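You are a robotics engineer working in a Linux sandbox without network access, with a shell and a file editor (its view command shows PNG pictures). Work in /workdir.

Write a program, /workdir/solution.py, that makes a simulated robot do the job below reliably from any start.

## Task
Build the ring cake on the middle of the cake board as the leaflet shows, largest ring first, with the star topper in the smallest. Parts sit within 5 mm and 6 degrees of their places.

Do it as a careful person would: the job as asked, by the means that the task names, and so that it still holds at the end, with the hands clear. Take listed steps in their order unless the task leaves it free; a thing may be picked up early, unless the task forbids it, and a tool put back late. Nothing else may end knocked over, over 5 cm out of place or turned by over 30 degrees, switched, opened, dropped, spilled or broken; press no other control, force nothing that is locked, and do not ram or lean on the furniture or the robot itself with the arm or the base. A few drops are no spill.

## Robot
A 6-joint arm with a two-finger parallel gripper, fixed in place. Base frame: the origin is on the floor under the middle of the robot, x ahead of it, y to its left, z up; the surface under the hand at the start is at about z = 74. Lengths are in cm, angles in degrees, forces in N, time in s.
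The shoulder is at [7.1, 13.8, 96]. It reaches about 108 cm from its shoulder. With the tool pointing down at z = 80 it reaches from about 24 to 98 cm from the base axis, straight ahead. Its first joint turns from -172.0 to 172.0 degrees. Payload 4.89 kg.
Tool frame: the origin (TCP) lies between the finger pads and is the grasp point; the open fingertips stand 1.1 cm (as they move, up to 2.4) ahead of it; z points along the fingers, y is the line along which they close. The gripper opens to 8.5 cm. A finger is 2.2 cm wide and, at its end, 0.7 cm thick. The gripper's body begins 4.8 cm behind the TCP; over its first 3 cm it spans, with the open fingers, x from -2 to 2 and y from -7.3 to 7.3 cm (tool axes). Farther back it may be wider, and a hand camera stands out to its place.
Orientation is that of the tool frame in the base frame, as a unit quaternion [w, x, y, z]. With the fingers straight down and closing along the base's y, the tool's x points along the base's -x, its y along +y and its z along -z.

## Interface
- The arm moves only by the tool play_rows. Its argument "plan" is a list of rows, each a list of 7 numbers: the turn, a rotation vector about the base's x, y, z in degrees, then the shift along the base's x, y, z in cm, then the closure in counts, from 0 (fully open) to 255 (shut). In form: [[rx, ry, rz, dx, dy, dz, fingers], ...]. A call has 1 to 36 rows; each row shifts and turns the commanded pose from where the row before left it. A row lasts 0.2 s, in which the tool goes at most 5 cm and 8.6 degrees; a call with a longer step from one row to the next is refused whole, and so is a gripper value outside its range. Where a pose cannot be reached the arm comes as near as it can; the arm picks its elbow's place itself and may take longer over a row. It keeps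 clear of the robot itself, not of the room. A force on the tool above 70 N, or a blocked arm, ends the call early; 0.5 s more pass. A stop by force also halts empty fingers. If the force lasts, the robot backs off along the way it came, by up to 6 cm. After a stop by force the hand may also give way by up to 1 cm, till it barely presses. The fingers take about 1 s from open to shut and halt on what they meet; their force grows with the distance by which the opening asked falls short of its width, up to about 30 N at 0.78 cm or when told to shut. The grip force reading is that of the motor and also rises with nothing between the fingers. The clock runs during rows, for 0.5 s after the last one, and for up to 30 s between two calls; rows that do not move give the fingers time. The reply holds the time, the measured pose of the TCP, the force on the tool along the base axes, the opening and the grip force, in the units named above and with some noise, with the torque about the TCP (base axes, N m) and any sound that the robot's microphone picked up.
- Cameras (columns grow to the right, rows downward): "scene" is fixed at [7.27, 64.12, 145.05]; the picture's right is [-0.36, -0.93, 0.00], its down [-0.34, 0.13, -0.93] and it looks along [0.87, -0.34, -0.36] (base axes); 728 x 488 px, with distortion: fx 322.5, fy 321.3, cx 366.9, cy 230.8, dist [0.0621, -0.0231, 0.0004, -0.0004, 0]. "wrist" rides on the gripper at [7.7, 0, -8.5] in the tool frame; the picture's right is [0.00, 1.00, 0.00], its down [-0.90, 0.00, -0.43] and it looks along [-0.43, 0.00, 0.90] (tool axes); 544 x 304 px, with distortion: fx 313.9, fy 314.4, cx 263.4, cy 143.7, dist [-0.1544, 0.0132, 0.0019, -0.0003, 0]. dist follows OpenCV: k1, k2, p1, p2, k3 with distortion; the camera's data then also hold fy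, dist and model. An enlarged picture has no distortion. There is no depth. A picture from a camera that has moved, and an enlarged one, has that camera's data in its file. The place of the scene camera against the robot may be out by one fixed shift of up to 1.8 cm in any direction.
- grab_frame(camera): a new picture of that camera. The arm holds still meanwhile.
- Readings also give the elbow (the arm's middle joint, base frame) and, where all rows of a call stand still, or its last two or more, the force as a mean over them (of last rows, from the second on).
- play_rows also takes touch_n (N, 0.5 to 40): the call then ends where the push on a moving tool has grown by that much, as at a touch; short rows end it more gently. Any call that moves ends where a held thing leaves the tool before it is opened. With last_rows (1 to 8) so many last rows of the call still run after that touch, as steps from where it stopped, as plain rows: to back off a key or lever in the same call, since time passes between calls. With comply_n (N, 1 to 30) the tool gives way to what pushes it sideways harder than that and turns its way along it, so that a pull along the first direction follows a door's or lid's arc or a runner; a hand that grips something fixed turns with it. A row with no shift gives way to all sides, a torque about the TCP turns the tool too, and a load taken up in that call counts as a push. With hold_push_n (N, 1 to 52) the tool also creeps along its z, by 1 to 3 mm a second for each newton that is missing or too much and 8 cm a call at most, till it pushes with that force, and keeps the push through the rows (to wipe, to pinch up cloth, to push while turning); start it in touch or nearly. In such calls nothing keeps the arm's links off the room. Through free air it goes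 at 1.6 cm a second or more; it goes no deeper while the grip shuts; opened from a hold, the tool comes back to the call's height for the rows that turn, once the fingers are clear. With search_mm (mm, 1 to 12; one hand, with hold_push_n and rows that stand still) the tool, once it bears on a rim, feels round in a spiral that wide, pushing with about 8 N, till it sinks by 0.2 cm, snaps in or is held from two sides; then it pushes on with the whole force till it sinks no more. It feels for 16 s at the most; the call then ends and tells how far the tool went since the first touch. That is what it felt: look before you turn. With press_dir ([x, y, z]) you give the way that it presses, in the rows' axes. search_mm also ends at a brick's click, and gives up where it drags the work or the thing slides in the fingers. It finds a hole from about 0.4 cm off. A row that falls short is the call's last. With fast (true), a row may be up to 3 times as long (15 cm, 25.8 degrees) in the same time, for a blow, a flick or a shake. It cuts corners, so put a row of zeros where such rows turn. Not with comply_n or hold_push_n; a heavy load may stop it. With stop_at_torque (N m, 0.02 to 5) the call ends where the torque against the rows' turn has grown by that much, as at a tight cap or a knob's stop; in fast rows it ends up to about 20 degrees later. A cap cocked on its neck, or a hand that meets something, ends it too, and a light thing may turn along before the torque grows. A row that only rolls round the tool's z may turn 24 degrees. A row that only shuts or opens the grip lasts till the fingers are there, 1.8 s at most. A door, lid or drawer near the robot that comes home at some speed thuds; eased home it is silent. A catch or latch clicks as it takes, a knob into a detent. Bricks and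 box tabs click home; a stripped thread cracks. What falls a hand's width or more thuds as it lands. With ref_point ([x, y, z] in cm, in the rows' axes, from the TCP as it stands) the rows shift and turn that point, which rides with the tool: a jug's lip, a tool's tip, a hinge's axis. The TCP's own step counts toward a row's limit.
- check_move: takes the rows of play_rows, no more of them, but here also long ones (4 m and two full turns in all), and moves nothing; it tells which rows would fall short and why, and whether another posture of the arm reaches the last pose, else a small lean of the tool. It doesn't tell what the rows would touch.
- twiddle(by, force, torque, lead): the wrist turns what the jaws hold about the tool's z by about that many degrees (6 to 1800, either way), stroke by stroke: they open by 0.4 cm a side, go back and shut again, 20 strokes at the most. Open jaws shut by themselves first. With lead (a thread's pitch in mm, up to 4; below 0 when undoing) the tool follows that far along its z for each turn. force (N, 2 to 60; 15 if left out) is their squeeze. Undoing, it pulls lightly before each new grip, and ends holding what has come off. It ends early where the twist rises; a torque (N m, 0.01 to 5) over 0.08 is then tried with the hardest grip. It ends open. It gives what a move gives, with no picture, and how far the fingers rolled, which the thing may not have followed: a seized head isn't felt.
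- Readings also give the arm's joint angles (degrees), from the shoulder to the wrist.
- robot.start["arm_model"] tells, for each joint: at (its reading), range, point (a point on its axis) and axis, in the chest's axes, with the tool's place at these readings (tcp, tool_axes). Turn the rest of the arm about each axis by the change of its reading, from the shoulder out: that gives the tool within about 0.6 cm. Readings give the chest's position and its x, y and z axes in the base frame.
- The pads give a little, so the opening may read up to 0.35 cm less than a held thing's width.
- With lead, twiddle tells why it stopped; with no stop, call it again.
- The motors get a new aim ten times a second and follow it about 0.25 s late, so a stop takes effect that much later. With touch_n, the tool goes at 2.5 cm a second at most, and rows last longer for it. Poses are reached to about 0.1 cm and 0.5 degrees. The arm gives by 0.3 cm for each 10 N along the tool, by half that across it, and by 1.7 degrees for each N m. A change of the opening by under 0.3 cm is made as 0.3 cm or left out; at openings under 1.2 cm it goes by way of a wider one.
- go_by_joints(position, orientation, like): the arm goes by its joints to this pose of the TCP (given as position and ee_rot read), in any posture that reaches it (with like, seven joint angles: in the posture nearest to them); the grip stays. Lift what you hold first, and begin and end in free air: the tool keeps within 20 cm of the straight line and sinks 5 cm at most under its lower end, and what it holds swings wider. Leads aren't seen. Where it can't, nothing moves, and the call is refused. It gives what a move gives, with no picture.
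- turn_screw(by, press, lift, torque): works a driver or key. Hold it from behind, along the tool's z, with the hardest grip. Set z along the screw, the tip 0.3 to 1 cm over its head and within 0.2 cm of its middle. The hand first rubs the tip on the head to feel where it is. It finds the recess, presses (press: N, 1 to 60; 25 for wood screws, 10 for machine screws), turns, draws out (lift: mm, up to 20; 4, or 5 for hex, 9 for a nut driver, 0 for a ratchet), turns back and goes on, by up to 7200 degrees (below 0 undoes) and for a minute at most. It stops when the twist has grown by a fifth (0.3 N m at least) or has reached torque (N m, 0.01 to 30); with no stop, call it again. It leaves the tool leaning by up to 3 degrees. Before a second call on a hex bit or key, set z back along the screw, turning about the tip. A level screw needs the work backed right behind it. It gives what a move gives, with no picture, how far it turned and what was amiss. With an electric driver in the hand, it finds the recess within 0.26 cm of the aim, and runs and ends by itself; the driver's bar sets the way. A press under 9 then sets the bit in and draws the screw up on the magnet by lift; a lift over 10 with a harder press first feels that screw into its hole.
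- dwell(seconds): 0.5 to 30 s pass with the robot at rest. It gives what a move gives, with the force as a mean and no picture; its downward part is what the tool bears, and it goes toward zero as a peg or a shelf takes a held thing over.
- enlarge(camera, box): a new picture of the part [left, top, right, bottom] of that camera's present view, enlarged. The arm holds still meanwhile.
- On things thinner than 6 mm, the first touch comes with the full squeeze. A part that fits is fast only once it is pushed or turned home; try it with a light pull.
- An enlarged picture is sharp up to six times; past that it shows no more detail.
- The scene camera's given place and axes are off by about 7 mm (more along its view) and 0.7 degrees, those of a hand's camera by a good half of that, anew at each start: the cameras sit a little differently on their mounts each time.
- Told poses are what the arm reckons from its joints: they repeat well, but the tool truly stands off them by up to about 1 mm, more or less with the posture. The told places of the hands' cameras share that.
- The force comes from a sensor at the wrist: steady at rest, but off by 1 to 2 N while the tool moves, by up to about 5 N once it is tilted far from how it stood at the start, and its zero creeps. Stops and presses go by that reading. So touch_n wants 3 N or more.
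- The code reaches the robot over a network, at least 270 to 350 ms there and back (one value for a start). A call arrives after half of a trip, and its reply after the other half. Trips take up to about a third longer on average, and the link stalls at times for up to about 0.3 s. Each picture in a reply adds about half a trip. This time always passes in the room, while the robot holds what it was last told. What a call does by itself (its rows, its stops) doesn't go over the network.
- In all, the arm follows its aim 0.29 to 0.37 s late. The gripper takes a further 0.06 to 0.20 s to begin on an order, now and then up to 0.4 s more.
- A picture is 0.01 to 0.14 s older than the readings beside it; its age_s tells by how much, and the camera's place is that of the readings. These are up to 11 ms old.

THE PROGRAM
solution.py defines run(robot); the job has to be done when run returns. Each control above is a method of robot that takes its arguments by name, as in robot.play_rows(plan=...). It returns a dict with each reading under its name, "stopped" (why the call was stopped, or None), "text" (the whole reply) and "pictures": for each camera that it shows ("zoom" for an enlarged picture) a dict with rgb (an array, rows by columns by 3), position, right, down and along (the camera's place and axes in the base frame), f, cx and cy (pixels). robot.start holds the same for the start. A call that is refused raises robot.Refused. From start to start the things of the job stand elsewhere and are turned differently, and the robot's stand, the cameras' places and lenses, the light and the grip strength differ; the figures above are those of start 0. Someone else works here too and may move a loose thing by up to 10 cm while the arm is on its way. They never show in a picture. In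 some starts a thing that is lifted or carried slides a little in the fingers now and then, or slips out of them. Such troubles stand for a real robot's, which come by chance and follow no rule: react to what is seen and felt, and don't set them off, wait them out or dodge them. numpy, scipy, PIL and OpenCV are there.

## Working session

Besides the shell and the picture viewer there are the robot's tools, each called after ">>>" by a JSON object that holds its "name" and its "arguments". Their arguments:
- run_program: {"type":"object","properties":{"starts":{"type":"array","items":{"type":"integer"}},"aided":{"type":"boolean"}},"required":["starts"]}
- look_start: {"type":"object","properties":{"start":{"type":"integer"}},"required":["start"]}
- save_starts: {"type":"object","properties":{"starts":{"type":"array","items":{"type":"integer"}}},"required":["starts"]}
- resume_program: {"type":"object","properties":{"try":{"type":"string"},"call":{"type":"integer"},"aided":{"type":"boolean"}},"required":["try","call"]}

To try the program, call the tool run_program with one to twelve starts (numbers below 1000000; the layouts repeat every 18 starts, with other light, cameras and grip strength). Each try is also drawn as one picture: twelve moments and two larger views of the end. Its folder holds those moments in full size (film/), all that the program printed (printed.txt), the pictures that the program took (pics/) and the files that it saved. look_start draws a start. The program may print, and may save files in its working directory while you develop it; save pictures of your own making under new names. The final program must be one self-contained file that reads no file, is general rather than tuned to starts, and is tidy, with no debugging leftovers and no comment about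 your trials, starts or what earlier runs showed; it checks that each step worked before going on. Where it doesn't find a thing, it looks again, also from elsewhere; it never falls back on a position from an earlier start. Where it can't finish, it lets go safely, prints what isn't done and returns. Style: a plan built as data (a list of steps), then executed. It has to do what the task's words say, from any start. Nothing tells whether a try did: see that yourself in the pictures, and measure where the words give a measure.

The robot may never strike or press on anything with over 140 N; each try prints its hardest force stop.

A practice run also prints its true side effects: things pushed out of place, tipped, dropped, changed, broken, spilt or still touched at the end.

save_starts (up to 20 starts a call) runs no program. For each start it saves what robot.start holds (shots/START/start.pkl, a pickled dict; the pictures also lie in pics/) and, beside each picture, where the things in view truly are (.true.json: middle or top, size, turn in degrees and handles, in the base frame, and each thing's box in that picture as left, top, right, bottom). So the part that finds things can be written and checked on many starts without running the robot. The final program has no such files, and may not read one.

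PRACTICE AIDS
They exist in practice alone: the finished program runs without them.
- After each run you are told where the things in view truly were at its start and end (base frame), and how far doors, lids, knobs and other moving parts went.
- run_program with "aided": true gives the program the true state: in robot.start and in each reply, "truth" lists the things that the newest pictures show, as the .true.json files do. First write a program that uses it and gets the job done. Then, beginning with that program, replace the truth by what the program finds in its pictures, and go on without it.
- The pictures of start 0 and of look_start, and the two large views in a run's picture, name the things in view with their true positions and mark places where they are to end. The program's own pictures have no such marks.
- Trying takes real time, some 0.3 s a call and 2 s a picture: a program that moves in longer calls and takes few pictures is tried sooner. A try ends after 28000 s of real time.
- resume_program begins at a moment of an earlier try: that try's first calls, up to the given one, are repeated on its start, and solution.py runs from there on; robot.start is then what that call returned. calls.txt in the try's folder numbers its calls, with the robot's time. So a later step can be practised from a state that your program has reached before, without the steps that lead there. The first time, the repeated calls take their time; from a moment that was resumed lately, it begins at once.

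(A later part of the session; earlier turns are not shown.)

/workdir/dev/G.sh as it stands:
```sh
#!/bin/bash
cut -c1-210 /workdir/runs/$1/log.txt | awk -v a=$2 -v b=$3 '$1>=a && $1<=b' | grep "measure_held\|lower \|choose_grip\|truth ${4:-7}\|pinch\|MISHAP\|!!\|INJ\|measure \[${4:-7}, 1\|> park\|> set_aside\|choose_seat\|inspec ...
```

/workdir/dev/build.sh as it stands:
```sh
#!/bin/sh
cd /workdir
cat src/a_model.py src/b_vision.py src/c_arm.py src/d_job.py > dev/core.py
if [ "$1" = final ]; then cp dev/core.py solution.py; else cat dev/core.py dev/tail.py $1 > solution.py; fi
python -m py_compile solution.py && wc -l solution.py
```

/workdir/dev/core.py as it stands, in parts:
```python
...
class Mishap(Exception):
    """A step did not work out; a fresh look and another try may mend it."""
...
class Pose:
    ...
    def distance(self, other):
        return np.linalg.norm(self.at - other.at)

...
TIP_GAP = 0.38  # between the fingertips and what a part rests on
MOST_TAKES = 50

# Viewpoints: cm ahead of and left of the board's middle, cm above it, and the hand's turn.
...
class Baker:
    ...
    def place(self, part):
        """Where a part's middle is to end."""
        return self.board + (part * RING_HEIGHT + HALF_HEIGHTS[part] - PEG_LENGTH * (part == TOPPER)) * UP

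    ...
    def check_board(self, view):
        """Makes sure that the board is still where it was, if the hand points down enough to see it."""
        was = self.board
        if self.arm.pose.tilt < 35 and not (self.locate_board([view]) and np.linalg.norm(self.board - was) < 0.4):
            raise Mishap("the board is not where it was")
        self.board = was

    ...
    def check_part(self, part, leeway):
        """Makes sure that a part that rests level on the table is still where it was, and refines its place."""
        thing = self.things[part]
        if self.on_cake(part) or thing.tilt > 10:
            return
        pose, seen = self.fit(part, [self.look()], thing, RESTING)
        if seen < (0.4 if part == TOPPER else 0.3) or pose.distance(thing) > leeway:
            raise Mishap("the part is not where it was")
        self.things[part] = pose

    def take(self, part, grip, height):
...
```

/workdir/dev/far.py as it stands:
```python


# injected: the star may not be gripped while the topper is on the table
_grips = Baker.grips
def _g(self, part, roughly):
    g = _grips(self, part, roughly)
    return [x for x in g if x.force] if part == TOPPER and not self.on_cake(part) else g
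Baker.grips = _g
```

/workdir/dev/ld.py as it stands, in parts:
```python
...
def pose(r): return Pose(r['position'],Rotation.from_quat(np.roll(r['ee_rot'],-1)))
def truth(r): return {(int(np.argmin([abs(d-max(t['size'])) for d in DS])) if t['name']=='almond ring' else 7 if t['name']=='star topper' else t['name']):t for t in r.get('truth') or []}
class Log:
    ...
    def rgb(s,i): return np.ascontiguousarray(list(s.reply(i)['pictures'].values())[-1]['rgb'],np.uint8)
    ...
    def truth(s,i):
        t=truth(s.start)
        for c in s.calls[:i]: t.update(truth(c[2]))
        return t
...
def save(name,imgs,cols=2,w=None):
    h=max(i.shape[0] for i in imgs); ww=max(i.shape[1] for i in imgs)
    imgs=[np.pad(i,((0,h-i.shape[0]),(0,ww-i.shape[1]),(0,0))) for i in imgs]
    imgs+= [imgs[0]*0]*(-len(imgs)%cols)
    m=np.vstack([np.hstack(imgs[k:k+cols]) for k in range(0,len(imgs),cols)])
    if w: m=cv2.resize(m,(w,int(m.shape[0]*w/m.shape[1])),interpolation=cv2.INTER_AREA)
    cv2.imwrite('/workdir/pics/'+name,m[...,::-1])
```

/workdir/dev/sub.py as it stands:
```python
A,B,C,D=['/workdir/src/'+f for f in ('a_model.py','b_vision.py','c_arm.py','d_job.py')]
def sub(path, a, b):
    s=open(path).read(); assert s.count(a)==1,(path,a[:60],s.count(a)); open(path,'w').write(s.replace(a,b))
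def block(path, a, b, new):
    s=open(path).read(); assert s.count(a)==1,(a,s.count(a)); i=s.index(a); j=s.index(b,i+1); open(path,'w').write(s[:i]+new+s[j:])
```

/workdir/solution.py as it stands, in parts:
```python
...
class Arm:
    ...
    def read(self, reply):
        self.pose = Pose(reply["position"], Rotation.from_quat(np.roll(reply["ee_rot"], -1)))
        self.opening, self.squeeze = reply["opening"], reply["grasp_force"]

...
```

```bash
cd /workdir; grep -E "MISHAP|!!|> put_on_cake|> set_aside|inspect_cake \[\] ->|truth|lower |pinch" runs/039_start12/log.txt | awk '$1>=380 && $1<=1070' | sed -E 's/ +/ /g; s/([0-9]\.[0-9]{2})[0-9]+/\1/g; s/; the commanded.*//' | cut -c1-150
```

```text
382 730 pinch [2.05, 6] -> None (1.36, 1.68, 8.2)
383 732 truth 2 [65.0, -34.9, 77.2] yaw 70.0 tilt 0
384 735 truth 2 [71.5, -28.2, 82.0] yaw 100.0 tilt 0
386 739 truth 2 [82.3, -16.9, 80.2] yaw 100.0 tilt 0
388 743 truth 2 [82.3, -16.9, 79.0] yaw 100.0 tilt 0
388 743 lower [P([ 82.42 -16.86 78.93] y30 t0.0), 1.3] -> True (P([ 82.41 -16.83 78.96] y30 t0.2), 7.9)
389 745 truth 2 [82.3, -16.9, 78.9] yaw 100.0 tilt 0
399 760 inspect_cake [] -> None 0:0.12 1:0.12 2:0.15 doubt []
399 760 > put_on_cake [3]
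415 790 truth 3 [66.6, -2.4, 74.7] yaw -1.0 tilt 0
416 791 pinch [2.05, 5] -> None (1.56, 1.84, 8.7)
417 793 truth 3 [66.6, -2.4, 77.2] yaw -1.0 tilt 0
418 796 truth 3 [71.2, -6.7, 77.2] yaw -31.0 tilt 1
420 800 truth 3 [82.3, -16.8, 81.7] yaw -31.0 tilt 0
422 802 truth 3 [82.4, -16.9, 81.8] yaw -31.0 tilt 0
423 803 truth 3 [82.4, -16.9, 81.7] yaw -31.0 tilt 1
424 806 truth 3 [82.4, -16.9, 80.4] yaw -31.0 tilt 0
424 806 lower [P([ 82.4 -16.86 80.43] y-30 t0.0), 1.3] -> True (P([ 82.42 -16.85 80.49] y-30 t0.6), 7.8)
435 824 inspect_cake [] -> None 0:0.10 1:0.14 2:0.16 3:0.09 doubt []
435 824 > put_on_cake [4]
443 840 truth 4 [63.1, -20.8, 74.7] yaw 124.0 tilt 0
451 854 truth 4 [63.2, -20.8, 74.7] yaw 124.0 tilt 0
454 859 truth 4 [63.1, -20.8, 74.7] yaw 124.0 tilt 0
454 859 pinch [2.1, 4] -> None (1.59, 1.89, 8.5)
455 861 !! stopped in row 5: the held thing left the tool
455 861 truth 4 [63.1, -20.9, 74.7] yaw 124.0 tilt 0
455 861 MISHAP in play: stopped in row 5: the held thing left the tool
490 923 inspect_cake [] -> None 0:0.11 1:0.12 2:0.14 3:0.09 doubt []
490 923 > put_on_cake [4]
498 942 truth 4 [63.1, -20.8, 74.7] yaw 124.0 tilt 0
502 949 truth 4 [63.2, -20.7, 74.7] yaw 123.0 tilt 0
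506 954 truth 4 [63.2, -20.8, 74.7] yaw 122.0 tilt 0
509 959 pinch [2.1, 4] -> None (1.56, 1.89, 7.9)
510 961 truth 4 [63.2, -20.7, 77.2] yaw 122.0 tilt 0
511 963 truth 4 [68.2, -19.7, 77.2] yaw 122.0 tilt 0
513 968 truth 4 [82.4, -17.0, 83.3] yaw 122.0 tilt 0
515 969 truth 4 [82.4, -16.9, 83.3] yaw 122.0 tilt 0
516 973 truth 4 [82.4, -16.9, 82.0] yaw 122.0 tilt 0
516 973 lower [P([ 82.39 -16.86 81.93] y0 t0.0), 1.3] -> True (P([ 82.37 -16.83 81.98] y-0 t0.0), 7.6)
517 975 truth 4 [82.4, -16.9, 81.9] yaw 122.0 tilt 0
526 988 inspect_cake [] -> None 0:0.11 1:0.13 2:0.15 3:0.08 4:0.14 doubt []
526 988 > put_on_cake [5]
534 1005 truth 5 [70.8, 11.9, 74.7] yaw 153.0 tilt 0
538 1012 truth 5 [70.7, 12.0, 74.7] yaw 153.0 tilt 0
542 1018 truth 5 [70.8, 12.0, 74.7] yaw 152.0 tilt 0
553 1037 pinch [2.3, 3] -> None (1.59, 1.95, 8.5)
554 1039 truth 5 [70.8, 12.0, 77.3] yaw 151.0 tilt 0
555 1040 !! stopped in row 5: the held thing left the tool
555 1040 truth 5 [71.6, 9.5, 74.7] yaw 150.0 tilt 0
555 1040 MISHAP in play: stopped in row 5: the held thing left the tool
590 1101 inspect_cake [] -> None 0:0.11 1:0.13 2:0.16 3:0.09 4:0.14 doubt []
590 1101 > put_on_cake [5]
598 1118 truth 5 [71.6, 9.6, 74.7] yaw 150.0 tilt 0
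606 1132 truth 5 [71.7, 9.6, 74.7] yaw 150.0 tilt 0
611 1140 pinch [2.3, 3] -> None (1.69, 1.95, 8.1)
612 1142 truth 5 [71.7, 9.6, 77.3] yaw 151.0 tilt 0
613 1145 truth 5 [77.3, -4.1, 77.3] yaw 151.0 tilt 0
615 1150 truth 5 [82.4, -17.0, 84.7] yaw 151.0 tilt 1
616 1150 truth 5 [82.4, -17.0, 84.8] yaw 151.0 tilt 1
617 1154 truth 5 [82.4, -17.0, 83.5] yaw 151.0 tilt 0
617 1154 lower [P([ 82.4 -16.87 83.43] y0 t0.0), 1.3] -> True (P([ 82.42 -16.83 83.45] y-0 t0.3), 7.9)
619 1156 truth 5 [82.4, -17.0, 83.4] yaw 151.0 tilt 0
628 1170 inspect_cake [] -> None 0:0.13 1:0.12 2:0.15 3:0.10 4:0.12 5:0.10 doubt []
628 1170 > put_on_cake [6]
636 1186 truth 6 [62.0, -11.4, 74.7] yaw -174.0 tilt 0
640 1193 truth 6 [62.0, -11.4, 74.8] yaw -174.0 tilt 0
641 1194 truth 6 [62.0, -11.4, 74.7] yaw -174.0 tilt 0
646 1202 pinch [5.35, 1] -> None (5.14, 5.2, 1.2)
647 1204 truth 6 [62.0, -11.3, 77.2] yaw -174.0 tilt 0
648 1206 truth 6 [69.7, -13.5, 77.2] yaw -174.0 tilt 0
650 1211 truth 6 [82.4, -16.9, 86.2] yaw -174.0 tilt 1
651 1211 truth 6 [82.4, -16.9, 86.3] yaw -174.0 tilt 1
652 1212 truth 6 [82.3, -16.9, 86.3] yaw -174.0 tilt 0
653 1216 truth 6 [82.3, -16.9, 85.0] yaw -174.0 tilt 0
653 1216 lower [P([ 82.42 -16.85 84.93] y0 t0.0), 1.3] -> True (P([ 82.38 -16.85 84.99] y0 t0.4), 1.9)
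654 1218 truth 6 [82.3, -16.9, 84.9] yaw -175.0 tilt 0
663 1231 inspect_cake [] -> None 0:0.12 1:0.12 2:0.14 3:0.08 4:0.13 5:0.12 6:0.11 doubt []
663 1231 > put_on_cake [7]
671 1250 truth 7 [66.0, -48.3, 78.0] yaw 133.0 tilt 0
675 1257 truth 7 [66.1, -48.3, 78.0] yaw 133.0 tilt 0
683 1271 truth 7 [66.1, -48.2, 78.0] yaw 133.0 tilt 0
684 1272 pinch [3.45, 8] -> None (2.84, 3.2, 15.7)
685 1274 truth 7 [66.1, -48.2, 80.5] yaw 133.0 tilt 0
686 1279 truth 7 [76.5, -27.9, 85.7] yaw 88.0 tilt 0
687 1283 truth 7 [82.3, -16.4, 91.5] yaw 92.0 tilt 1
689 1290 truth 6 [82.2, -16.6, 84.9] yaw -174.0 tilt 0
689 1290 truth 7 [82.3, -16.4, 88.5] yaw 92.0 tilt 0
689 1290 lower [P([ 82.36 -16.76 88.48] y90 t0.0), 3.0] -> True (P([ 82.4 -16.84 88.45] y90 t0.4), 15.9)
699 1306 inspect_cake [] -> None 0:0.11 1:0.14 2:0.15 3:0.10 4:0.14 5:0.09 6:0.42 7:0.54 doubt []
699 1306 > set_aside [7]
707 1329 truth 7 [82.3, -16.4, 91.0] yaw 92.0 tilt 0
708 1334 truth 7 [79.1, 1.3, 81.0] yaw 135.0 tilt 0
709 1334 truth 7 [79.1, 1.2, 81.0] yaw 135.0 tilt 0
711 1336 truth 7 [79.1, 1.3, 80.9] yaw 135.0 tilt 2
712 1337 truth 7 [79.1, 1.2, 81.0] yaw 135.0 tilt 2
713 1344 truth 7 [79.1, 1.2, 78.0] yaw 135.0 tilt 2
713 1344 lower [P([79.08 1.36 77.98] y135 t0.0), 3.0] -> True (P([79.07 1.3 78.01] y135 t0.2), 23.2)
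714 1346 truth 7 [79.0, 1.3, 78.0] yaw 135.0 tilt 0
744 1400 inspect_cake [] -> None 0:0.10 1:0.10 2:0.17 3:0.09 4:0.15 5:0.12 6:0.43 doubt []
744 1400 > put_on_cake [6]
750 1416 truth 6 [82.3, -16.5, 84.9] yaw -175.0 tilt 0
756 1426 truth 4 [82.3, -16.9, 81.9] yaw 122.0 tilt 0
756 1426 truth 5 [74.9, -0.5, 74.7] yaw 127.0 tilt 0
756 1426 truth 6 [82.2, -16.3, 82.9] yaw -177.0 tilt 151
756 1426 truth 7 [79.4, 1.3, 78.0] yaw 149.0 tilt 0
782 1472 MISHAP in pinch: the fingers found nothing to hold
814 1528 MISHAP in inspect_cake: a part has left the stack
862 1614 inspect_cake [] -> None 0:0.11 1:0.13 2:0.15 3:0.08 4:0.18 doubt []
862 1614 > set_aside [7]
870 1634 truth 7 [79.5, 1.3, 78.0] yaw 152.0 tilt 2
871 1636 truth 7 [79.4, 1.3, 78.0] yaw 152.0 tilt 0
872 1638 !! stopped in row 1: the held thing left the tool
872 1638 truth 7 [79.5, 1.4, 78.0] yaw 158.0 tilt 3
874 1641 truth 7 [79.5, 1.4, 78.0] yaw 157.0 tilt 1
875 1643 truth 7 [79.5, 1.4, 78.0] yaw 157.0 tilt 3
876 1644 truth 7 [79.5, 1.4, 78.0] yaw 157.0 tilt 1
877 1646 truth 7 [79.6, 1.3, 78.0] yaw 158.0 tilt 3
878 1648 truth 7 [79.5, 1.4, 78.0] yaw 158.0 tilt 2
879 1650 truth 7 [79.6, 1.3, 78.0] yaw 158.0 tilt 3
880 1651 truth 7 [79.5, 1.4, 78.0] yaw 158.0 tilt 2
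881 1653 truth 7 [79.7, 1.4, 78.0] yaw 160.0 tilt 4
882 1654 truth 7 [79.5, 1.5, 78.0] yaw 160.0 tilt 2
883 1656 truth 7 [79.6, 1.4, 78.0] yaw 160.0 tilt 3
884 1658 pinch [3.45, 8] -> None (2.84, 3.2, 14.6)
885 1660 truth 7 [79.6, 1.4, 80.5] yaw 160.0 tilt 3
886 1664 truth 7 [69.0, 11.5, 81.1] yaw -139.0 tilt 3
887 1671 truth 7 [69.1, 11.5, 78.0] yaw -139.0 tilt 3
887 1671 lower [P([68.82 11.85 77.98] y-150 t0.0), 3.0] -> True (P([68.89 11.78 77.96] y-150 t0.1), 14.5)
888 1673 truth 7 [69.1, 11.4, 78.0] yaw -139.0 tilt 3
889 1674 truth 7 [68.9, 11.3, 78.0] yaw -139.0 tilt 0
935 1760 inspect_cake [] -> None 0:0.10 1:0.14 2:0.16 3:0.09 4:0.14 doubt []
935 1760 > put_on_cake [5]
943 1778 truth 5 [75.0, -0.4, 74.7] yaw 127.0 tilt 0
949 1787 truth 5 [75.1, -0.4, 74.7] yaw 129.0 tilt 0
953 1794 truth 5 [75.1, -0.5, 74.7] yaw 130.0 tilt 0
954 1795 pinch [2.3, 3] -> None (1.74, 2.03, 8.0)
955 1797 truth 5 [75.1, -0.5, 77.2] yaw 130.0 tilt 0
956 1799 truth 5 [76.8, -4.4, 77.2] yaw 130.0 tilt 1
957 1799 truth 5 [76.8, -4.3, 77.2] yaw 130.0 tilt 1
958 1804 truth 3 [82.5, -17.3, 80.4] yaw -31.0 tilt 0
958 1804 truth 4 [85.2, -22.6, 79.0] yaw 159.0 tilt 68
958 1804 truth 5 [82.4, -16.9, 84.8] yaw 130.0 tilt 0
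958 1804 truth 6 [90.1, -26.0, 75.5] yaw 98.0 tilt 157
959 1804 truth 6 [90.7, -26.4, 75.4] yaw 77.0 tilt 162
960 1805 truth 5 [82.4, -17.1, 84.8] yaw 130.0 tilt 0
960 1805 truth 6 [91.1, -26.4, 74.7] yaw 68.0 tilt 180
961 1806 truth 5 [82.4, -17.0, 84.9] yaw 130.0 tilt 1
962 1810 truth 5 [82.3, -17.0, 83.4] yaw 130.0 tilt 1
962 1810 lower [P([ 82.4 -16.87 83.43] y0 t0.0), 1.3] -> True (P([ 82.36 -16.85 83.38] y-0 t0.4), 7.4)
964 1812 truth 5 [82.4, -17.0, 81.7] yaw 130.0 tilt 15
965 1814 truth 5 [82.4, -17.0, 81.7] yaw 129.0 tilt 14
973 1826 MISHAP in inspect_cake: a part has left the stack
1053 1985 inspect_cake [] -> None 0:0.12 1:0.13 2:0.16 3:0.41 doubt []
1053 1985 > put_on_cake [3]
1057 1996 truth 3 [82.4, -17.3, 80.4] yaw -31.0 tilt 0
1057 1996 truth 4 [85.2, -22.6, 79.0] yaw 159.0 tilt 67
1057 1996 truth 5 [82.3, -16.9, 81.7] yaw 130.0 tilt 16
1057 1996 MISHAP in take: a finger touched something on its way in
```

```bash
cd /workdir; cat > /tmp/a.py <<'EOF'
import sys; sys.path.insert(0,'/workdir/dev')
from ld import *
L=Log('039_start12')
for i in range(745,760):
    n,k,r=L.calls[i-1]
    t=truth(r)
    print(i,n,len(k.get('plan',[])),k.get('touch_n'), r.get('clock'), r.get('position'), r.get('opening'), r.get('grasp_force'), r.get('ft_force'), r.get('stopped'), r.get('heard'), {p:(t[p]['centre'],t[p]['tilt']) for p in (5,6) if p in t})
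EOF
python /tmp/a.py; grep -E "^ ?(74[4-9]|75[0-9]) " runs/039_start12/log.txt | cut -c1-200 | tail -14; grep -E "^ ?(66[3-9]|67[0-9]|68[0-9]) " runs/039_start12/log.txt | cut -c1-200; grep "survey \[\] ->" runs/039_start12/log.txt | sed -E 's/.*(7: P[^)]*\)).*/\1/' | head -8
```

```text
745 play_rows 1 None 1403.2 [74.5, -24.81, 91.01] 6.8 0.1 [-0.7, 0.7, -4.1] None None {5: ([82.4, -17.0, 83.4], 0), 6: ([82.2, -16.6, 84.9], 0)}
746 play_rows 16 None 1407.3 [82.33, -16.49, 89.75] 6.8 0.0 [-0.4, -0.7, -0.6] None None {5: ([82.4, -17.0, 83.4], 0), 6: ([82.2, -16.6, 84.9], 0)}
747 play_rows 1 None 1408.5 [82.31, -16.5, 89.73] 6.8 0.1 [-0.3, -1.1, 0.2] None None {5: ([82.4, -17.0, 83.4], 0), 6: ([82.2, -16.6, 84.9], 0)}
748 play_rows 15 3.0 1412.4 [82.29, -16.47, 86.78] 6.8 0.0 [-0.1, -0.5, -1.2] None None {5: ([82.4, -17.0, 83.4], 0), 6: ([82.2, -16.6, 84.9], 0)}
749 play_rows 1 None 1413.8 [82.29, -16.46, 86.77] 5.73 0.1 [-0.4, -0.3, -0.9] None None {5: ([82.4, -17.0, 83.4], 0), 6: ([82.2, -16.6, 84.9], 0)}
750 play_rows 1 None 1415.5 [82.29, -16.46, 86.78] 5.31 0.1 [-0.1, -1.0, -1.1] None None {5: ([82.4, -17.0, 83.4], 0), 6: ([82.3, -16.5, 84.9], 0)}
751 play_rows 1 None 1417.3 [82.29, -16.46, 86.78] 5.73 0.1 [-0.2, -0.7, -1.2] None None {5: ([82.4, -17.0, 83.4], 0), 6: ([82.3, -16.5, 84.9], 0)}
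752 play_rows 1 None 1418.6 [82.29, -16.46, 86.77] 5.31 0.1 [-0.3, -0.4, -1.1] None None {5: ([82.4, -17.0, 83.4], 0), 6: ([82.3, -16.5, 84.9], 0)}
753 play_rows 1 None 1420.4 [82.29, -16.46, 86.78] 5.6 0.2 [-0.3, -0.5, -0.5] None None {5: ([82.4, -17.0, 83.4], 0), 6: ([82.3, -16.5, 84.9], 0)}
754 play_rows 1 None 1422.1 [82.29, -16.46, 86.78] 5.25 0.9 [-0.3, -0.5, -0.9] None None {5: ([82.4, -17.0, 83.4], 0), 6: ([82.3, -16.5, 84.9], 0)}
755 play_rows 1 None 1423.9 [82.29, -16.46, 86.77] 5.57 0.0 [-0.4, -0.7, -0.9] None None {5: ([82.4, -17.0, 83.4], 0), 6: ([82.3, -16.5, 84.9], 0)}
756 play_rows 1 None 1426.5 [82.3, -16.43, 86.86] 5.25 0.0 [-0.6, -0.4, -1.1] None None {5: ([74.9, -0.5, 74.7], 0), 6: ([82.2, -16.3, 82.9], 151)}
757 play_rows 1 None 1429.1 [82.29, -16.46, 86.75] 5.57 0.1 [-0.3, -0.9, -1.0] None None {5: ([74.9, -0.5, 74.7], 0), 6: ([82.2, -16.3, 82.9], 151)}
758 play_rows 1 None 1430.8 [82.29, -16.46, 86.76] 5.15 0.1 [-0.4, -0.7, -0.8] None None {5: ([74.9, -0.5, 74.7], 0), 6: ([82.2, -16.3, 82.9], 151)}
759 play_rows 1 None 1432.6 [82.29, -16.46, 86.76] 5.44 0.2 [-0.3, -0.7, -0.9] None None {5: ([74.9, -0.5, 74.7], 0), 6: ([82.2, -16.3, 82.9], 151)}
744  1400         locate_board [] -> True [ 82.41 -16.88  75.18]
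744  1400       inspect_cake [] -> None 0:0.10 1:0.10 2:0.17 3:0.09 4:0.15 5:0.12 6:0.43 doubt []
744  1400     survey [] -> None [ 82.41 -16.88  75.18] 0.0 {0: P([ 82.34 -16.96  75.93] y0 t0.0), 1: P([ 82.38 -16.79  77.43] y0 t0.0), 2: P([ 82.36 -16.72  78.94] y0 t0.0), 3: P([ 82.46 -16.81  80.45
744  1400   choose_grip [6] -> Grip(tool=P([0.   0.   1.82] y-15 t0.0), width=5.35, opening=6.8, force=1) 
744  1400   > put_on_cake [6]
744  1400     > take [6, 1.3]
750  1416          truth 6 [82.3, -16.5, 84.9] yaw -175.0 tilt 0
756  1426          truth 4 [82.3, -16.9, 81.9] yaw 122.0 tilt 0
756  1426          truth 5 [74.9, -0.5, 74.7] yaw 127.0 tilt 0
756  1426          truth 6 [82.2, -16.3, 82.9] yaw -177.0 tilt 151
756  1426          truth 7 [79.4, 1.3, 78.0] yaw 149.0 tilt 0
663  1231       locate_board [] -> True [ 82.4  -16.85  75.18]
663  1231       fit [6, P([ 82.42 -16.85  84.93] y0 t0.0), 1.0] -> (P([ 82.36 -16.76  84.97] y0 t0.1), 0.25556371312573833) 
663  1231       fit [6, P([ 82.42 -16.85  84.93] y0 t0.0), 1.0] -> (P([ 82.3  -16.78  85.01] y0 t1.7), 0.2678243934583696) 
663  1231       measure [6, 1.0] -> (P([ 82.36 -16.76  84.97] y0 t0.1), 0.25556371312573833) 
663  1231     inspect_cake [] -> None 0:0.12 1:0.12 2:0.14 3:0.08 4:0.13 5:0.12 6:0.11 doubt []
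663  1231 > build [7]
663  1231   choose_grip [7] -> Grip(tool=P([0.93 0.25 0.01] y-165 t40.0), width=3.45, opening=6.0, force=8) 
663  1231   > put_on_cake [7]
663  1231     > take [7, 2.5]
666  1238       fit [7, P([ 66.1  -48.32  77.97] y133 t0.1)] -> (P([ 66.21 -48.37  77.97] y140 t0.1), 0.6944266948388378) 
669  1246       fit [7, P([ 66.21 -48.37  77.97] y140 t0.1)] -> (P([ 66.41 -48.51  77.95] y135 t0.1), 0.7356551669023769) 
671  1250          truth 7 [66.0, -48.3, 78.0] yaw 133.0 tilt 0
675  1257          truth 7 [66.1, -48.3, 78.0] yaw 133.0 tilt 0
683  1271          truth 7 [66.1, -48.2, 78.0] yaw 133.0 tilt 0
684  1272       pinch [3.45, 8] -> None (2.840000000000001, 3.2, 15.7)
685  1274          truth 7 [66.1, -48.2, 80.5] yaw 133.0 tilt 0
685  1274     > bring_near [7]
685  1274       choose_seat [] -> P([ 82.36 -16.76  88.48] y90 t0.0) 
686  1279          truth 7 [76.5, -27.9, 85.7] yaw 88.0 tilt 0
686  1279       measure_held [] -> True ((7, P([-0.99  0.    0.84] y-165 t39.6)), P([ 76.6  -28.28  85.66] y90 t0.3), 15.4)
686  1279     choose_seat [] -> P([ 82.36 -16.76  88.48] y90 t0.0) 
687  1283        truth 7 [82.3, -16.4, 91.5] yaw 92.0 tilt 1
688  1283     measure_held [] -> True ((7, P([-0.99  0.    0.84] y-165 t39.6)), P([ 82.39 -16.8   91.48] y90 t0.4), 15.6)
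689  1290        truth 6 [82.2, -16.6, 84.9] yaw -174.0 tilt 0
689  1290        truth 7 [82.3, -16.4, 88.5] yaw 92.0 tilt 0
689  1290     lower [P([ 82.36 -16.76  88.48] y90 t0.0), 3.0] -> True (P([ 82.4  -16.84  88.45] y90 t0.4), 15.9)
689  1290     > release [P([ 82.36 -16.76  88.48] y90 t0.0)]
7: P([ 66.1  -48.33  77.98] y132 t0.1)
7: P([ 66.11 -48.31  77.97] y136 t0.0)
7: P([ 66.1  -48.35  77.97] y130 t0.0)
7: P([ 66.09 -48.33  77.98] y-47 t0.1)
7: P([ 66.08 -48.33  77.98] y133 t0.1)
7: P([ 66.1  -48.32  77.97] y133 t0.1)
7: P([79.09  1.44 77.98] y136 t0.0)
7: P([79.44  1.41 77.97] y145 t0.0)
```

```bash
cd /workdir; awk '$1>=782 && $1<=935' runs/039_start12/log.txt | grep -E "measure \[|search|survey \[\] ->|MISHAP|inspect_cake \[\] -" | sed -E 's/ +/ /g; s/([0-9]\.[0-9]{2})[0-9]+/\1/g; s/0: P.*4: P/.. 4: P/' | cut -c1-230; cat > /tmp/a.py <<'EOF'
import sys; sys.path.insert(0,'/workdir/dev')
from ld import *
L=Log('039_start12')
z=[i for i in L.zooms if 782<i<=935]; print(z)
z=[i for i in z if i<=862]
ims=[]
for i in z:
    im=cv2.resize(L.rgb(i),(400,int(400*L.rgb(i).shape[0]/L.rgb(i).shape[1]))); cv2.putText(im,str(i),(5,20),0,0.6,(255,255,0),2); ims.append(im)
save('s12.png',ims,4)
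EOF
python /tmp/a.py
```

```text
782 1472 MISHAP in pinch: the fingers found nothing to hold
797 1498 > search [7, -15]
807 1514 measure [7, 1.0] -> (P([79.42 1.39 77.97] y149 t0.1), 0.69) 
814 1528 measure [6, 1.0] -> (P([ 82.47 -16.18 83.37] y-2 t23.9), 0.10) 
814 1528 measure [5, 1.0] -> (P([ 82.66 -17.15 83.38] y-3 t26.6), 0.10) 
814 1528 MISHAP in inspect_cake: a part has left the stack
829 1556 measure [5] -> (P([75. -0.33 74.74] y0 t0.2), 0.43) 
829 1556 > search [7, 0]
839 1572 measure [7, 1.0] -> (P([79.44 1.41 77.97] y145 t0.0), 0.70) 
839 1572 > search [6, 0]
855 1598 measure [6, 1.0] -> (P([ 82.14 -15.95 83.42] y20 t0.1), 0.06) 
862 1614 inspect_cake [] -> None 0:0.11 1:0.13 2:0.15 3:0.08 4:0.18 doubt []
862 1614 survey [] -> None [ 82.4 -16.86 75.18] 0.0 {.. 4: P([ 82.4 -16.69 81.96] y0 t0.0), 5: P([75. -0.33 74.74] y0 t0.2), 7: P([79.44 1.41 77.97] y145 t0.0)}
902 1702 measure [5] -> (P([75.08 -0.4 74.73] y0 t0.2), 0.39) 
902 1702 > search [7, 0]
912 1719 measure [7, 1.0] -> (P([68.97 11.39 77.97] y38 t0.0), 0.66) 
912 1719 > search [6, 0]
928 1745 measure [6, 1.0] -> (P([ 82.08 -16.06 83.43] y-40 t0.1), 0.05) 
935 1760 inspect_cake [] -> None 0:0.10 1:0.14 2:0.16 3:0.09 4:0.14 doubt []
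935 1760 survey [] -> None [ 82.4 -16.87 75.18] -0.0 {.. 4: P([ 82.4 -16.74 81.96] y0 t0.0), 5: P([75.08 -0.4 74.73] y0 t0.2), 7: P([68.97 11.39 77.97] y38 t0.0)}
[801, 804, 807, 811, 814, 833, 836, 839, 843, 846, 849, 852, 855, 859, 862, 906, 909, 912, 916, 919, 922, 925, 928, 932, 935]
```

View /workdir/pics/s12.png

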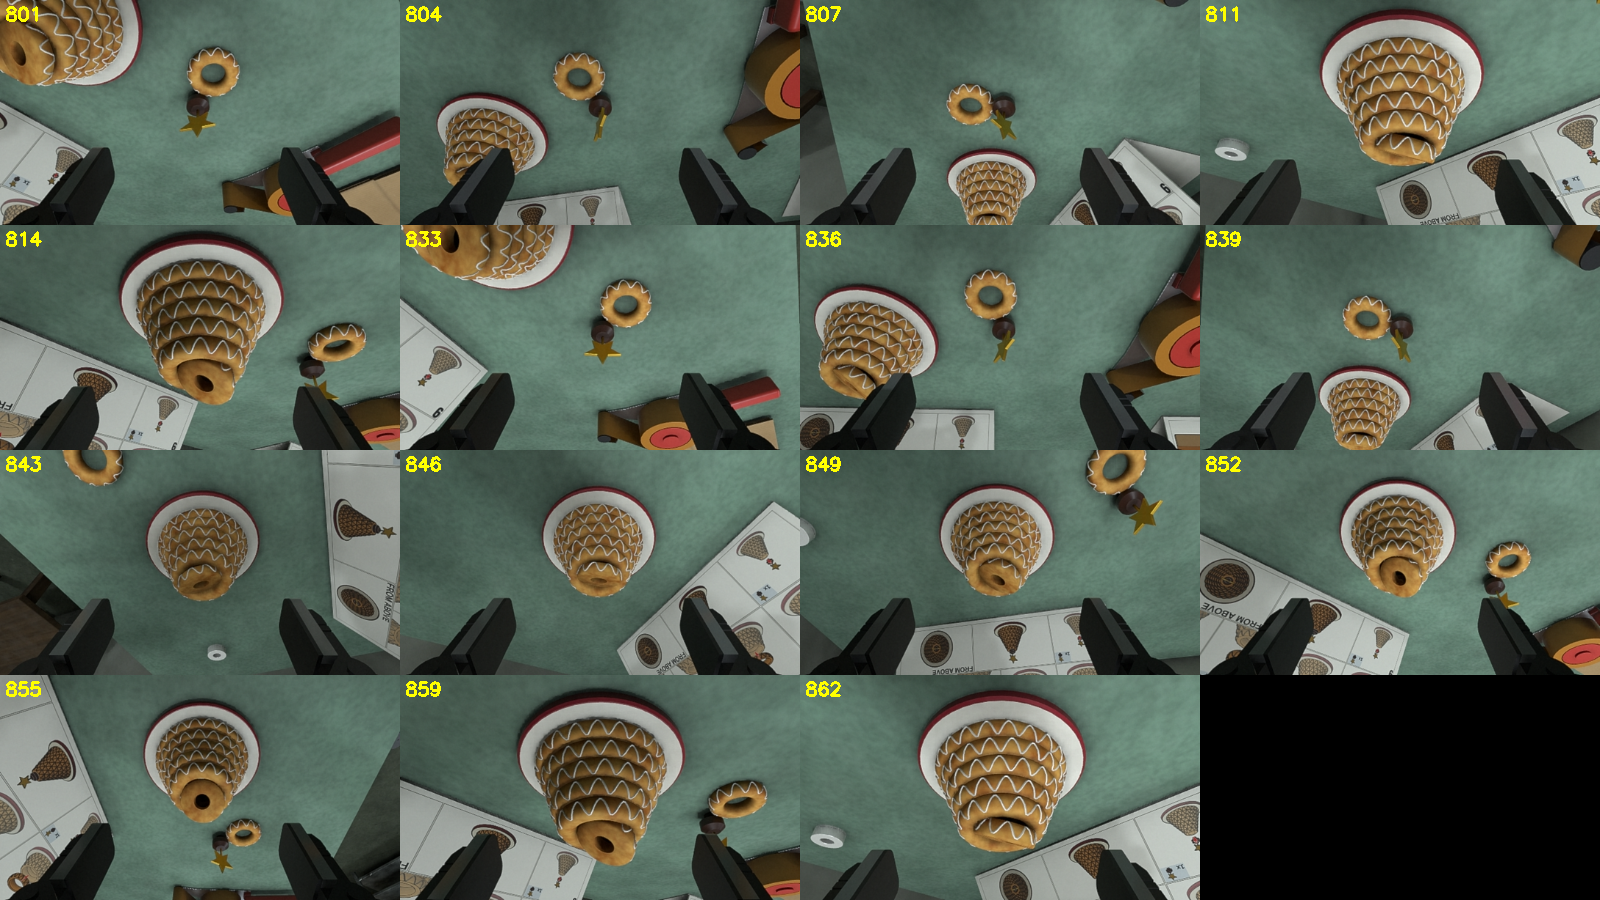

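```bash
cd /workdir; python - <<'EOF'
import glob,re,os,collections
tot=0; rows=[]
for d in sorted(glob.glob('runs/0*_start*')):
    f=d+'/log.txt'
    if not os.path.exists(f): continue
    t=open(f).read(); src=open(d+'/solution.py').read() if os.path.exists(d+'/solution.py') else ''
    if 'truth ' not in t: continue
    inj='INJ' in src
    flips=sorted(set(re.findall(r'truth ([0-6]) \[[^\]]*\] yaw \S+ tilt (1[0-9][0-9])\b',t)))
    left=len(re.findall('held thing left the tool; the commanded pose is now the measured one None',t))
    rows.append((d,inj,left,sorted({a for a,b in flips})))
for inj in (False,True):
    r=[x for x in rows if x[1]==inj]
    print('injected' if inj else 'natural', len(r),'runs; slips',sum(x[2] for x in r),'; with flips',[(x[0][5:],x[3]) for x in r if x[3]])
EOF
```

```text
natural 54 runs; slips 99 ; with flips [('039_start12', ['6'])]
injected 60 runs; slips 65 ; with flips [('026_start29', ['6']), ('028_start21', ['4']), ('033_start54', ['4', '5']), ('033_start58', ['5']), ('034_start62', ['5']), ('034_start66', ['5', '6'])]
```

```bash
cd /workdir; cat > /tmp/e.py <<'EOF'
import sys; sys.path.insert(0,'/workdir/dev')
from sub import *
sub(D,'''        """Makes sure that a part that rests level on the table is still where it was, and refines its place."""
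        thing = self.things[part]
''','''        """Makes sure that a part that rests level on the table is still where it was; a steep view also refines its place."""
        thing, steep = self.things[part], self.arm.pose.tilt < STEEP_LOOK
''')
sub(D,'''or pose.distance(thing) > leeway:
            raise Mishap("the part is not where it was")
        self.things[part] = pose
''','''or pose.distance(thing) > (leeway if steep else 0.8):
            raise Mishap("the part is not where it was")
        if steep:
            self.things[part] = pose
''')
sub(D,"if self.arm.pose.tilt < 35 and not","if self.arm.pose.tilt < STEEP_LOOK and not")
sub(D,"MOST_TAKES = 50\n","STEEP_LOOK = 35  # the hand's most lean at which one picture tells a place well\nMOST_TAKES = 50\n")
EOF
python /tmp/e.py; dev/build.sh dev/far.py
```

```text
1518 solution.py
```

>>> {"name": "run_program", "arguments": {"starts": [109,2,8,30,28,33], "aided": true}}

```text
start 109: the program ran to its end; ended at 1121 s after 582 calls; force stops 0; side effects: none; picture: runs/040_start109/film.png
truly, at the start (base frame, cm): cake board middle [90.0, -18.0, 74.6], turned -90.0 degrees; almond ring middle [99.0, 0.6, 74.7], turned 176.0 degrees; almond ring middle [94.8, -37.5, 74.7], turned 29.0 degrees; almond ring middle [77.0, -33.7, 74.7], turned 94.0 degrees; almond ring middle [82.4, -1.5, 74.7], turned 96.0 degrees; almond ring middle [75.1, -20.0, 74.7], turned 96.0 degrees; almond ring middle [87.3, 12.8, 74.7], turned 6.0 degrees; almond ring middle [70.9, -7.6, 74.7], turned -166.0 degrees; star topper middle [76.0, -47.5, 78.0], turned -157.0 degrees
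truly, at the end (base frame, cm): cake board middle [90.0, -18.0, 74.6], turned -90.0 degrees; almond ring middle [90.1, -17.9, 75.9], turned 164.0 degrees; almond ring middle [90.0, -18.0, 77.4], turned 75.0 degrees; almond ring middle [90.0, -18.0, 78.9], turned 94.0 degrees; almond ring middle [90.0, -18.0, 80.4], turned 94.0 degrees; almond ring middle [90.0, -17.8, 81.9], turned 104.0 degrees; almond ring middle [90.1, -18.1, 83.4], turned 8.0 degrees; almond ring middle [90.2, -17.9, 84.9], turned -166.0 degrees; star topper middle [90.3, -17.8, 88.5], turned -93.0 degrees; topper rest middle [84.5, -45.2, 74.8], turned 0.0 degrees
truly, parts that move: brown carton right bottom flap turns from 90 (shut) to 0 (open) degrees: -0 at the start, -0 to -0 on the way, -0 at the end; brown carton back top flap turns from 90 (shut) to 0 (open) degrees: 0 at the start, 0 to 0 on the way, 0 at the end; brown carton back wall turns from 90 (shut) to 0 (open) degrees: 178 at the start, 178 to 178 on the way, 178 at the end; brown carton right wall turns from 90 (shut) to 0 (open) degrees: 2 at the start, 2 to 2 on the way, 2 at the end; brown carton back bottom flap turns from 90 (shut) to 0 (open) degrees: 0 at the start, 0 to 0 on the way, 0 at the end
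The ring cake is built.
takes 13 ['check_part[2]@135:the part is not where it was', 'play@222:stopped in row 1: the held thing left th'] 907s

start 2: the program ran to its end; ended at 899 s after 469 calls; force stops 0; side effects: none; picture: runs/040_start2/film.png
truly, at the start (base frame, cm): cake board middle [85.0, -13.0, 74.6], turned -90.0 degrees; almond ring middle [92.8, 6.7, 74.7], turned -9.0 degrees; almond ring middle [90.2, -35.8, 74.7], turned 3.0 degrees; almond ring middle [73.0, -30.5, 74.7], turned 62.0 degrees; almond ring middle [76.4, 4.7, 74.7], turned 114.0 degrees; almond ring middle [68.0, -16.0, 74.7], turned 124.0 degrees; almond ring middle [71.5, 17.4, 74.7], turned -88.0 degrees; almond ring middle [65.2, -3.8, 74.7], turned 177.0 degrees; star topper middle [78.5, -47.5, 78.0], turned 168.0 degrees; topper rest middle [79.5, -40.2, 74.8], turned 0.0 degrees
truly, at the end (base frame, cm): cake board middle [85.0, -13.0, 74.6], turned -90.0 degrees; almond ring middle [85.1, -13.0, 75.9], turned -10.0 degrees; almond ring middle [85.0, -13.0, 77.4], turned 2.0 degrees; almond ring middle [85.0, -13.0, 78.9], turned 63.0 degrees; almond ring middle [85.0, -13.0, 80.4], turned 114.0 degrees; almond ring middle [85.1, -13.0, 81.9], turned 98.0 degrees; almond ring middle [85.1, -13.0, 83.4], turned -89.0 degrees; almond ring middle [85.1, -13.0, 84.9], turned 177.0 degrees; star topper middle [85.1, -13.0, 88.5], turned -91.0 degrees; topper rest middle [79.5, -40.2, 74.8], turned 0.0 degrees
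truly, parts that move: brown carton back bottom flap turns from 90 (shut) to 0 (open) degrees: 0 at the start, 0 to 0 on the way, 0 at the end; brown carton back wall turns from 90 (shut) to 0 (open) degrees: 178 at the start, 178 to 178 on the way, 178 at the end; brown carton back top flap turns from 90 (shut) to 0 (open) degrees: 0 at the start, 0 to 0 on the way, 0 at the end; brown carton right wall turns from 90 (shut) to 0 (open) degrees: 2 at the start, 2 to 2 on the way, 2 at the end
The ring cake is built.
takes 11 [] 685s

start 8: the program ran to its end; ended at 799 s after 408 calls; force stops 0; side effects: none; picture: runs/040_start8/film.png
truly, at the start (base frame, cm): cake board middle [77.9, -22.2, 74.6], turned -86.0 degrees; almond ring middle [79.7, -4.7, 74.7], turned 0.0 degrees; almond ring middle [82.0, -43.1, 74.7], turned -8.0 degrees; almond ring middle [63.0, -40.5, 74.7], turned 62.0 degrees; almond ring middle [59.5, -7.1, 74.7], turned 92.0 degrees; almond ring middle [58.0, -26.0, 74.7], turned 124.0 degrees; almond ring middle [61.8, 5.0, 74.7], turned 139.0 degrees; almond ring middle [54.9, -16.4, 74.7], turned -178.0 degrees; star topper middle [62.3, -58.2, 78.0], turned -94.0 degrees; topper rest middle [69.5, -50.2, 74.8], turned 0.0 degrees
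truly, at the end (base frame, cm): cake board middle [77.9, -22.2, 74.6], turned -86.0 degrees; almond ring middle [78.1, -22.1, 75.9], turned 1.0 degrees; almond ring middle [78.0, -22.2, 77.4], turned -8.0 degrees; almond ring middle [78.1, -22.2, 78.9], turned 62.0 degrees; almond ring middle [78.0, -22.1, 80.4], turned 91.0 degrees; almond ring middle [78.0, -22.2, 81.9], turned 123.0 degrees; almond ring middle [78.0, -22.2, 83.4], turned 132.0 degrees; almond ring middle [78.1, -22.1, 84.9], turned -178.0 degrees; star topper middle [78.1, -22.1, 88.5], turned -93.0 degrees; topper rest middle [69.5, -50.2, 74.8], turned 0.0 degrees
truly, parts that move: brown carton right wall turns from 90 (shut) to 0 (open) degrees: 2 at the start, 2 to 2 on the way, 2 at the end; brown carton right bottom flap turns from 90 (shut) to 0 (open) degrees: -0 at the start, -0 to -0 on the way, -0 at the end; brown carton right top flap turns from 90 (shut) to 0 (open) degrees: -0 at the start, -0 to -0 on the way, -0 at the end; brown carton back wall turns from 90 (shut) to 0 (open) degrees: 178 at the start, 178 to 178 on the way, 178 at the end; brown carton back bottom flap turns from 90 (shut) to 0 (open) degrees: 0 at the start, 0 to 0 on the way, 0 at the end; brown carton back top flap turns from 90 (shut) to 0 (open) degrees: 0 at the start, 0 to 0 on the way, 0 at the end
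The ring cake is built.
takes 9 [] 598s

start 30: the program ran to its end; ended at 635 s after 330 calls; force stops 0; side effects: none; picture: runs/040_start30/film.png
truly, at the start (base frame, cm): cake board middle [82.3, -16.9, 74.6], turned -90.0 degrees; almond ring middle [86.9, 5.3, 74.7], turned 1.0 degrees; almond ring middle [85.9, -39.6, 74.7], turned 24.0 degrees; almond ring middle [64.9, -35.0, 74.7], turned 71.0 degrees; almond ring middle [66.6, -2.5, 74.7], turned 0.0 degrees; almond ring middle [63.0, -21.0, 74.7], turned 124.0 degrees; almond ring middle [70.8, 11.8, 74.7], turned 153.0 degrees; almond ring middle [62.0, -11.5, 74.7], turned -174.0 degrees; star topper middle [66.0, -48.4, 78.0], turned 133.0 degrees
truly, at the end (base frame, cm): cake board middle [82.3, -16.9, 74.6], turned -90.0 degrees; almond ring middle [82.3, -17.0, 75.9], turned 1.0 degrees; almond ring middle [82.3, -16.9, 77.4], turned 24.0 degrees; almond ring middle [82.3, -16.9, 78.9], turned 71.0 degrees; almond ring middle [82.3, -16.9, 80.4], turned 0.0 degrees; almond ring middle [82.4, -16.9, 81.9], turned 122.0 degrees; almond ring middle [82.2, -16.9, 83.4], turned 153.0 degrees; almond ring middle [82.2, -16.9, 84.9], turned -175.0 degrees; star topper middle [82.1, -16.9, 88.5], turned 88.0 degrees; topper rest middle [74.5, -45.2, 74.8], turned 0.0 degrees
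truly, parts that move: brown carton right bottom flap turns from 90 (shut) to 0 (open) degrees: -0 at the start, -0 to -0 on the way, -0 at the end; brown carton right wall turns from 90 (shut) to 0 (open) degrees: 2 at the start, 2 to 2 on the way, 2 at the end; brown carton back wall turns from 90 (shut) to 0 (open) degrees: 178 at the start, 178 to 178 on the way, 178 at the end; brown carton back bottom flap turns from 90 (shut) to 0 (open) degrees: 0 at the start, 0 to 0 on the way, 0 at the end; brown carton back top flap turns from 90 (shut) to 0 (open) degrees: 0 at the start, 0 to 0 on the way, 0 at the end
The ring cake is built.
takes 8 [] 467s

start 28: the program ran to its end; ended at 728 s after 392 calls; force stops 0; side effects: none; picture: runs/040_start28/film.png
truly, at the start (base frame, cm): cake board middle [40.3, -65.7, 74.6], turned -135.0 degrees; almond ring middle [61.0, -53.4, 74.7], turned -39.0 degrees; almond ring middle [29.6, -81.5, 74.7], turned -21.0 degrees; almond ring middle [18.0, -67.1, 74.7], turned 29.0 degrees; almond ring middle [40.2, -42.5, 74.7], turned 50.0 degrees; almond ring middle [26.2, -55.9, 74.7], turned 79.0 degrees; almond ring middle [51.7, -36.0, 74.7], turned -76.0 degrees; almond ring middle [34.6, -50.8, 74.7], turned 133.0 degrees; star topper middle [15.4, -89.0, 78.0], turned 49.0 degrees; red tape gun middle [67.5, -32.0, 76.9], turned -45.0 degrees; brown carton right bottom flap middle [73.4, -11.1, 74.4], turned to -0.0 degrees (shut 90.0, open 0.0); brown carton back bottom flap middle [75.6, -8.4, 75.1], turned to 0.0 degrees (shut 90.0, open 0.0); brown carton right wall middle [79.2, -17.0, 74.4], turned to 2.0 degrees (shut 90.0, open 0.0); brown carton back wall middle [81.7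, -14.5, 75.1], turned to 178.0 degrees (shut 90.0, open 0.0)
truly, at the end (base frame, cm): cake board middle [40.3, -65.7, 74.6], turned -135.0 degrees; almond ring middle [40.3, -65.7, 75.9], turned -38.0 degrees; almond ring middle [40.3, -65.8, 77.4], turned -21.0 degrees; almond ring middle [40.4, -65.8, 78.9], turned 29.0 degrees; almond ring middle [40.3, -65.8, 80.4], turned 50.0 degrees; almond ring middle [40.4, -65.8, 81.9], turned 78.0 degrees; almond ring middle [40.3, -65.8, 83.4], turned -76.0 degrees; almond ring middle [40.3, -65.8, 84.9], turned 134.0 degrees; star topper middle [40.3, -65.9, 88.5], turned 41.0 degrees; topper rest middle [17.2, -81.1, 74.8], turned -45.0 degrees
truly, parts that move: brown carton right bottom flap turns from 90 (shut) to 0 (open) degrees: -0 at the start, -0 to -0 on the way, -0 at the end; brown carton back bottom flap turns from 90 (shut) to 0 (open) degrees: 0 at the start, 0 to 0 on the way, 0 at the end; brown carton right wall turns from 90 (shut) to 0 (open) degrees: 2 at the start, 2 to 2 on the way, 2 at the end; brown carton back wall turns from 90 (shut) to 0 (open) degrees: 178 at the start, 178 to 178 on the way, 178 at the end; brown carton right top flap turns from 90 (shut) to 0 (open) degrees: -0 at the start, -0 to -0 on the way, -0 at the end; brown carton back top flap turns from 90 (shut) to 0 (open) degrees: 0 at the start, 0 to 0 on the way, 0 at the end
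The ring cake is built.
takes 9 ['check_part[2]@133:the part is not where it was'] 540s

start 33: the program ran to its end; ended at 895 s after 472 calls; force stops 0; side effects: none; picture: runs/040_start33/film.png
truly, at the start (base frame, cm): cake board middle [85.1, -11.6, 74.6], turned -91.0 degrees; almond ring middle [89.9, 7.8, 74.7], turned -9.0 degrees; almond ring middle [90.4, -31.9, 74.7], turned 43.0 degrees; almond ring middle [70.9, -32.1, 74.7], turned 83.0 degrees; almond ring middle [73.0, 3.5, 74.7], turned 93.0 degrees; almond ring middle [67.8, -17.9, 74.7], turned 119.0 degrees; almond ring middle [76.2, 13.8, 74.7], turned 167.0 degrees; almond ring middle [69.0, -7.5, 74.7], turned 174.0 degrees; star topper middle [77.6, -46.0, 78.0], turned 7.0 degrees; topper rest middle [79.5, -40.2, 74.8], turned 0.0 degrees
truly, at the end (base frame, cm): cake board middle [85.1, -11.6, 74.6], turned -91.0 degrees; almond ring middle [85.2, -11.5, 75.9], turned -10.0 degrees; almond ring middle [85.2, -11.5, 77.4], turned 45.0 degrees; almond ring middle [85.2, -11.4, 78.9], turned 84.0 degrees; almond ring middle [85.2, -11.6, 80.4], turned 64.0 degrees; almond ring middle [85.2, -11.6, 81.9], turned 124.0 degrees; almond ring middle [85.3, -11.6, 83.4], turned 167.0 degrees; almond ring middle [85.3, -11.4, 84.9], turned 174.0 degrees; star topper middle [85.4, -11.4, 88.5], turned 90.0 degrees
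truly, parts that move: brown carton right bottom flap turns from 90 (shut) to 0 (open) degrees: -0 at the start, -0 to -0 on the way, -0 at the end; brown carton right wall turns from 90 (shut) to 0 (open) degrees: 2 at the start, 2 to 2 on the way, 2 at the end; brown carton right top flap turns from 90 (shut) to 0 (open) degrees: -0 at the start, -0 to -0 on the way, -0 at the end; brown carton back wall turns from 90 (shut) to 0 (open) degrees: 178 at the start, 178 to 178 on the way, 178 at the end; brown carton back bottom flap turns from 90 (shut) to 0 (open) degrees: 0 at the start, 0 to 0 on the way, 0 at the end; brown carton back top flap turns from 90 (shut) to 0 (open) degrees: 0 at the start, 0 to 0 on the way, 0 at the end
The ring cake is built.
takes 11 [] 701s
```

```bash
cd /workdir; for r in 040_start28 040_start109; do echo == $r; grep -B7 -m1 "MISHAP in check_part" runs/$r/log.txt | cut -c1-170; done; cp -r src dev/src_v6; dev/build.sh final; awk 'length>140' solution.py | wc -l; grep -cE "open\(|pickle|truth|INJ|_log" solution.py; cp solution.py dev/final_041.py
```

```text
== 040_start28
130   246     inspect_cake [] -> None 0:0.10 1:0.07 doubt []
130   246 > build [2]
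130   246   choose_grip [2] -> Grip(tool=P([4.15 1.11 2.15] y-75 t0.0), width=2.05, opening=3.6, force=6) 
130   246   > put_on_cake [2]
130   246     > take [2, 2.5]
132   254          truth 2 [22.8, -65.3, 74.7] yaw 29.0 tilt 0
133   254       fit [2, P([ 17.95 -67.2   74.65] y0 t0.2)] -> (P([ 17.95 -67.2   74.65] y0 t0.2), 0.0) 
133   254       MISHAP in check_part: the part is not where it was
== 040_start109
132   264 > build [2]
132   264   choose_grip [2] -> Grip(tool=P([-2.15 -3.72  2.15] y-30 t0.0), width=2.05, opening=3.6, force=6) 
132   264   > put_on_cake [2]
132   264     > take [2, 2.5]
134   272          truth 2 [82.7, -34.8, 74.7] yaw 94.0 tilt 0
135   272          truth 2 [83.6, -35.0, 74.7] yaw 94.0 tilt 0
135   272       fit [2, P([ 77.   -33.53  74.65] y-0 t0.1)] -> (P([ 77.   -33.53  74.65] y-0 t0.1), 0.0) 
135   272       MISHAP in check_part: the part is not where it was
1446 solution.py
0
0
```

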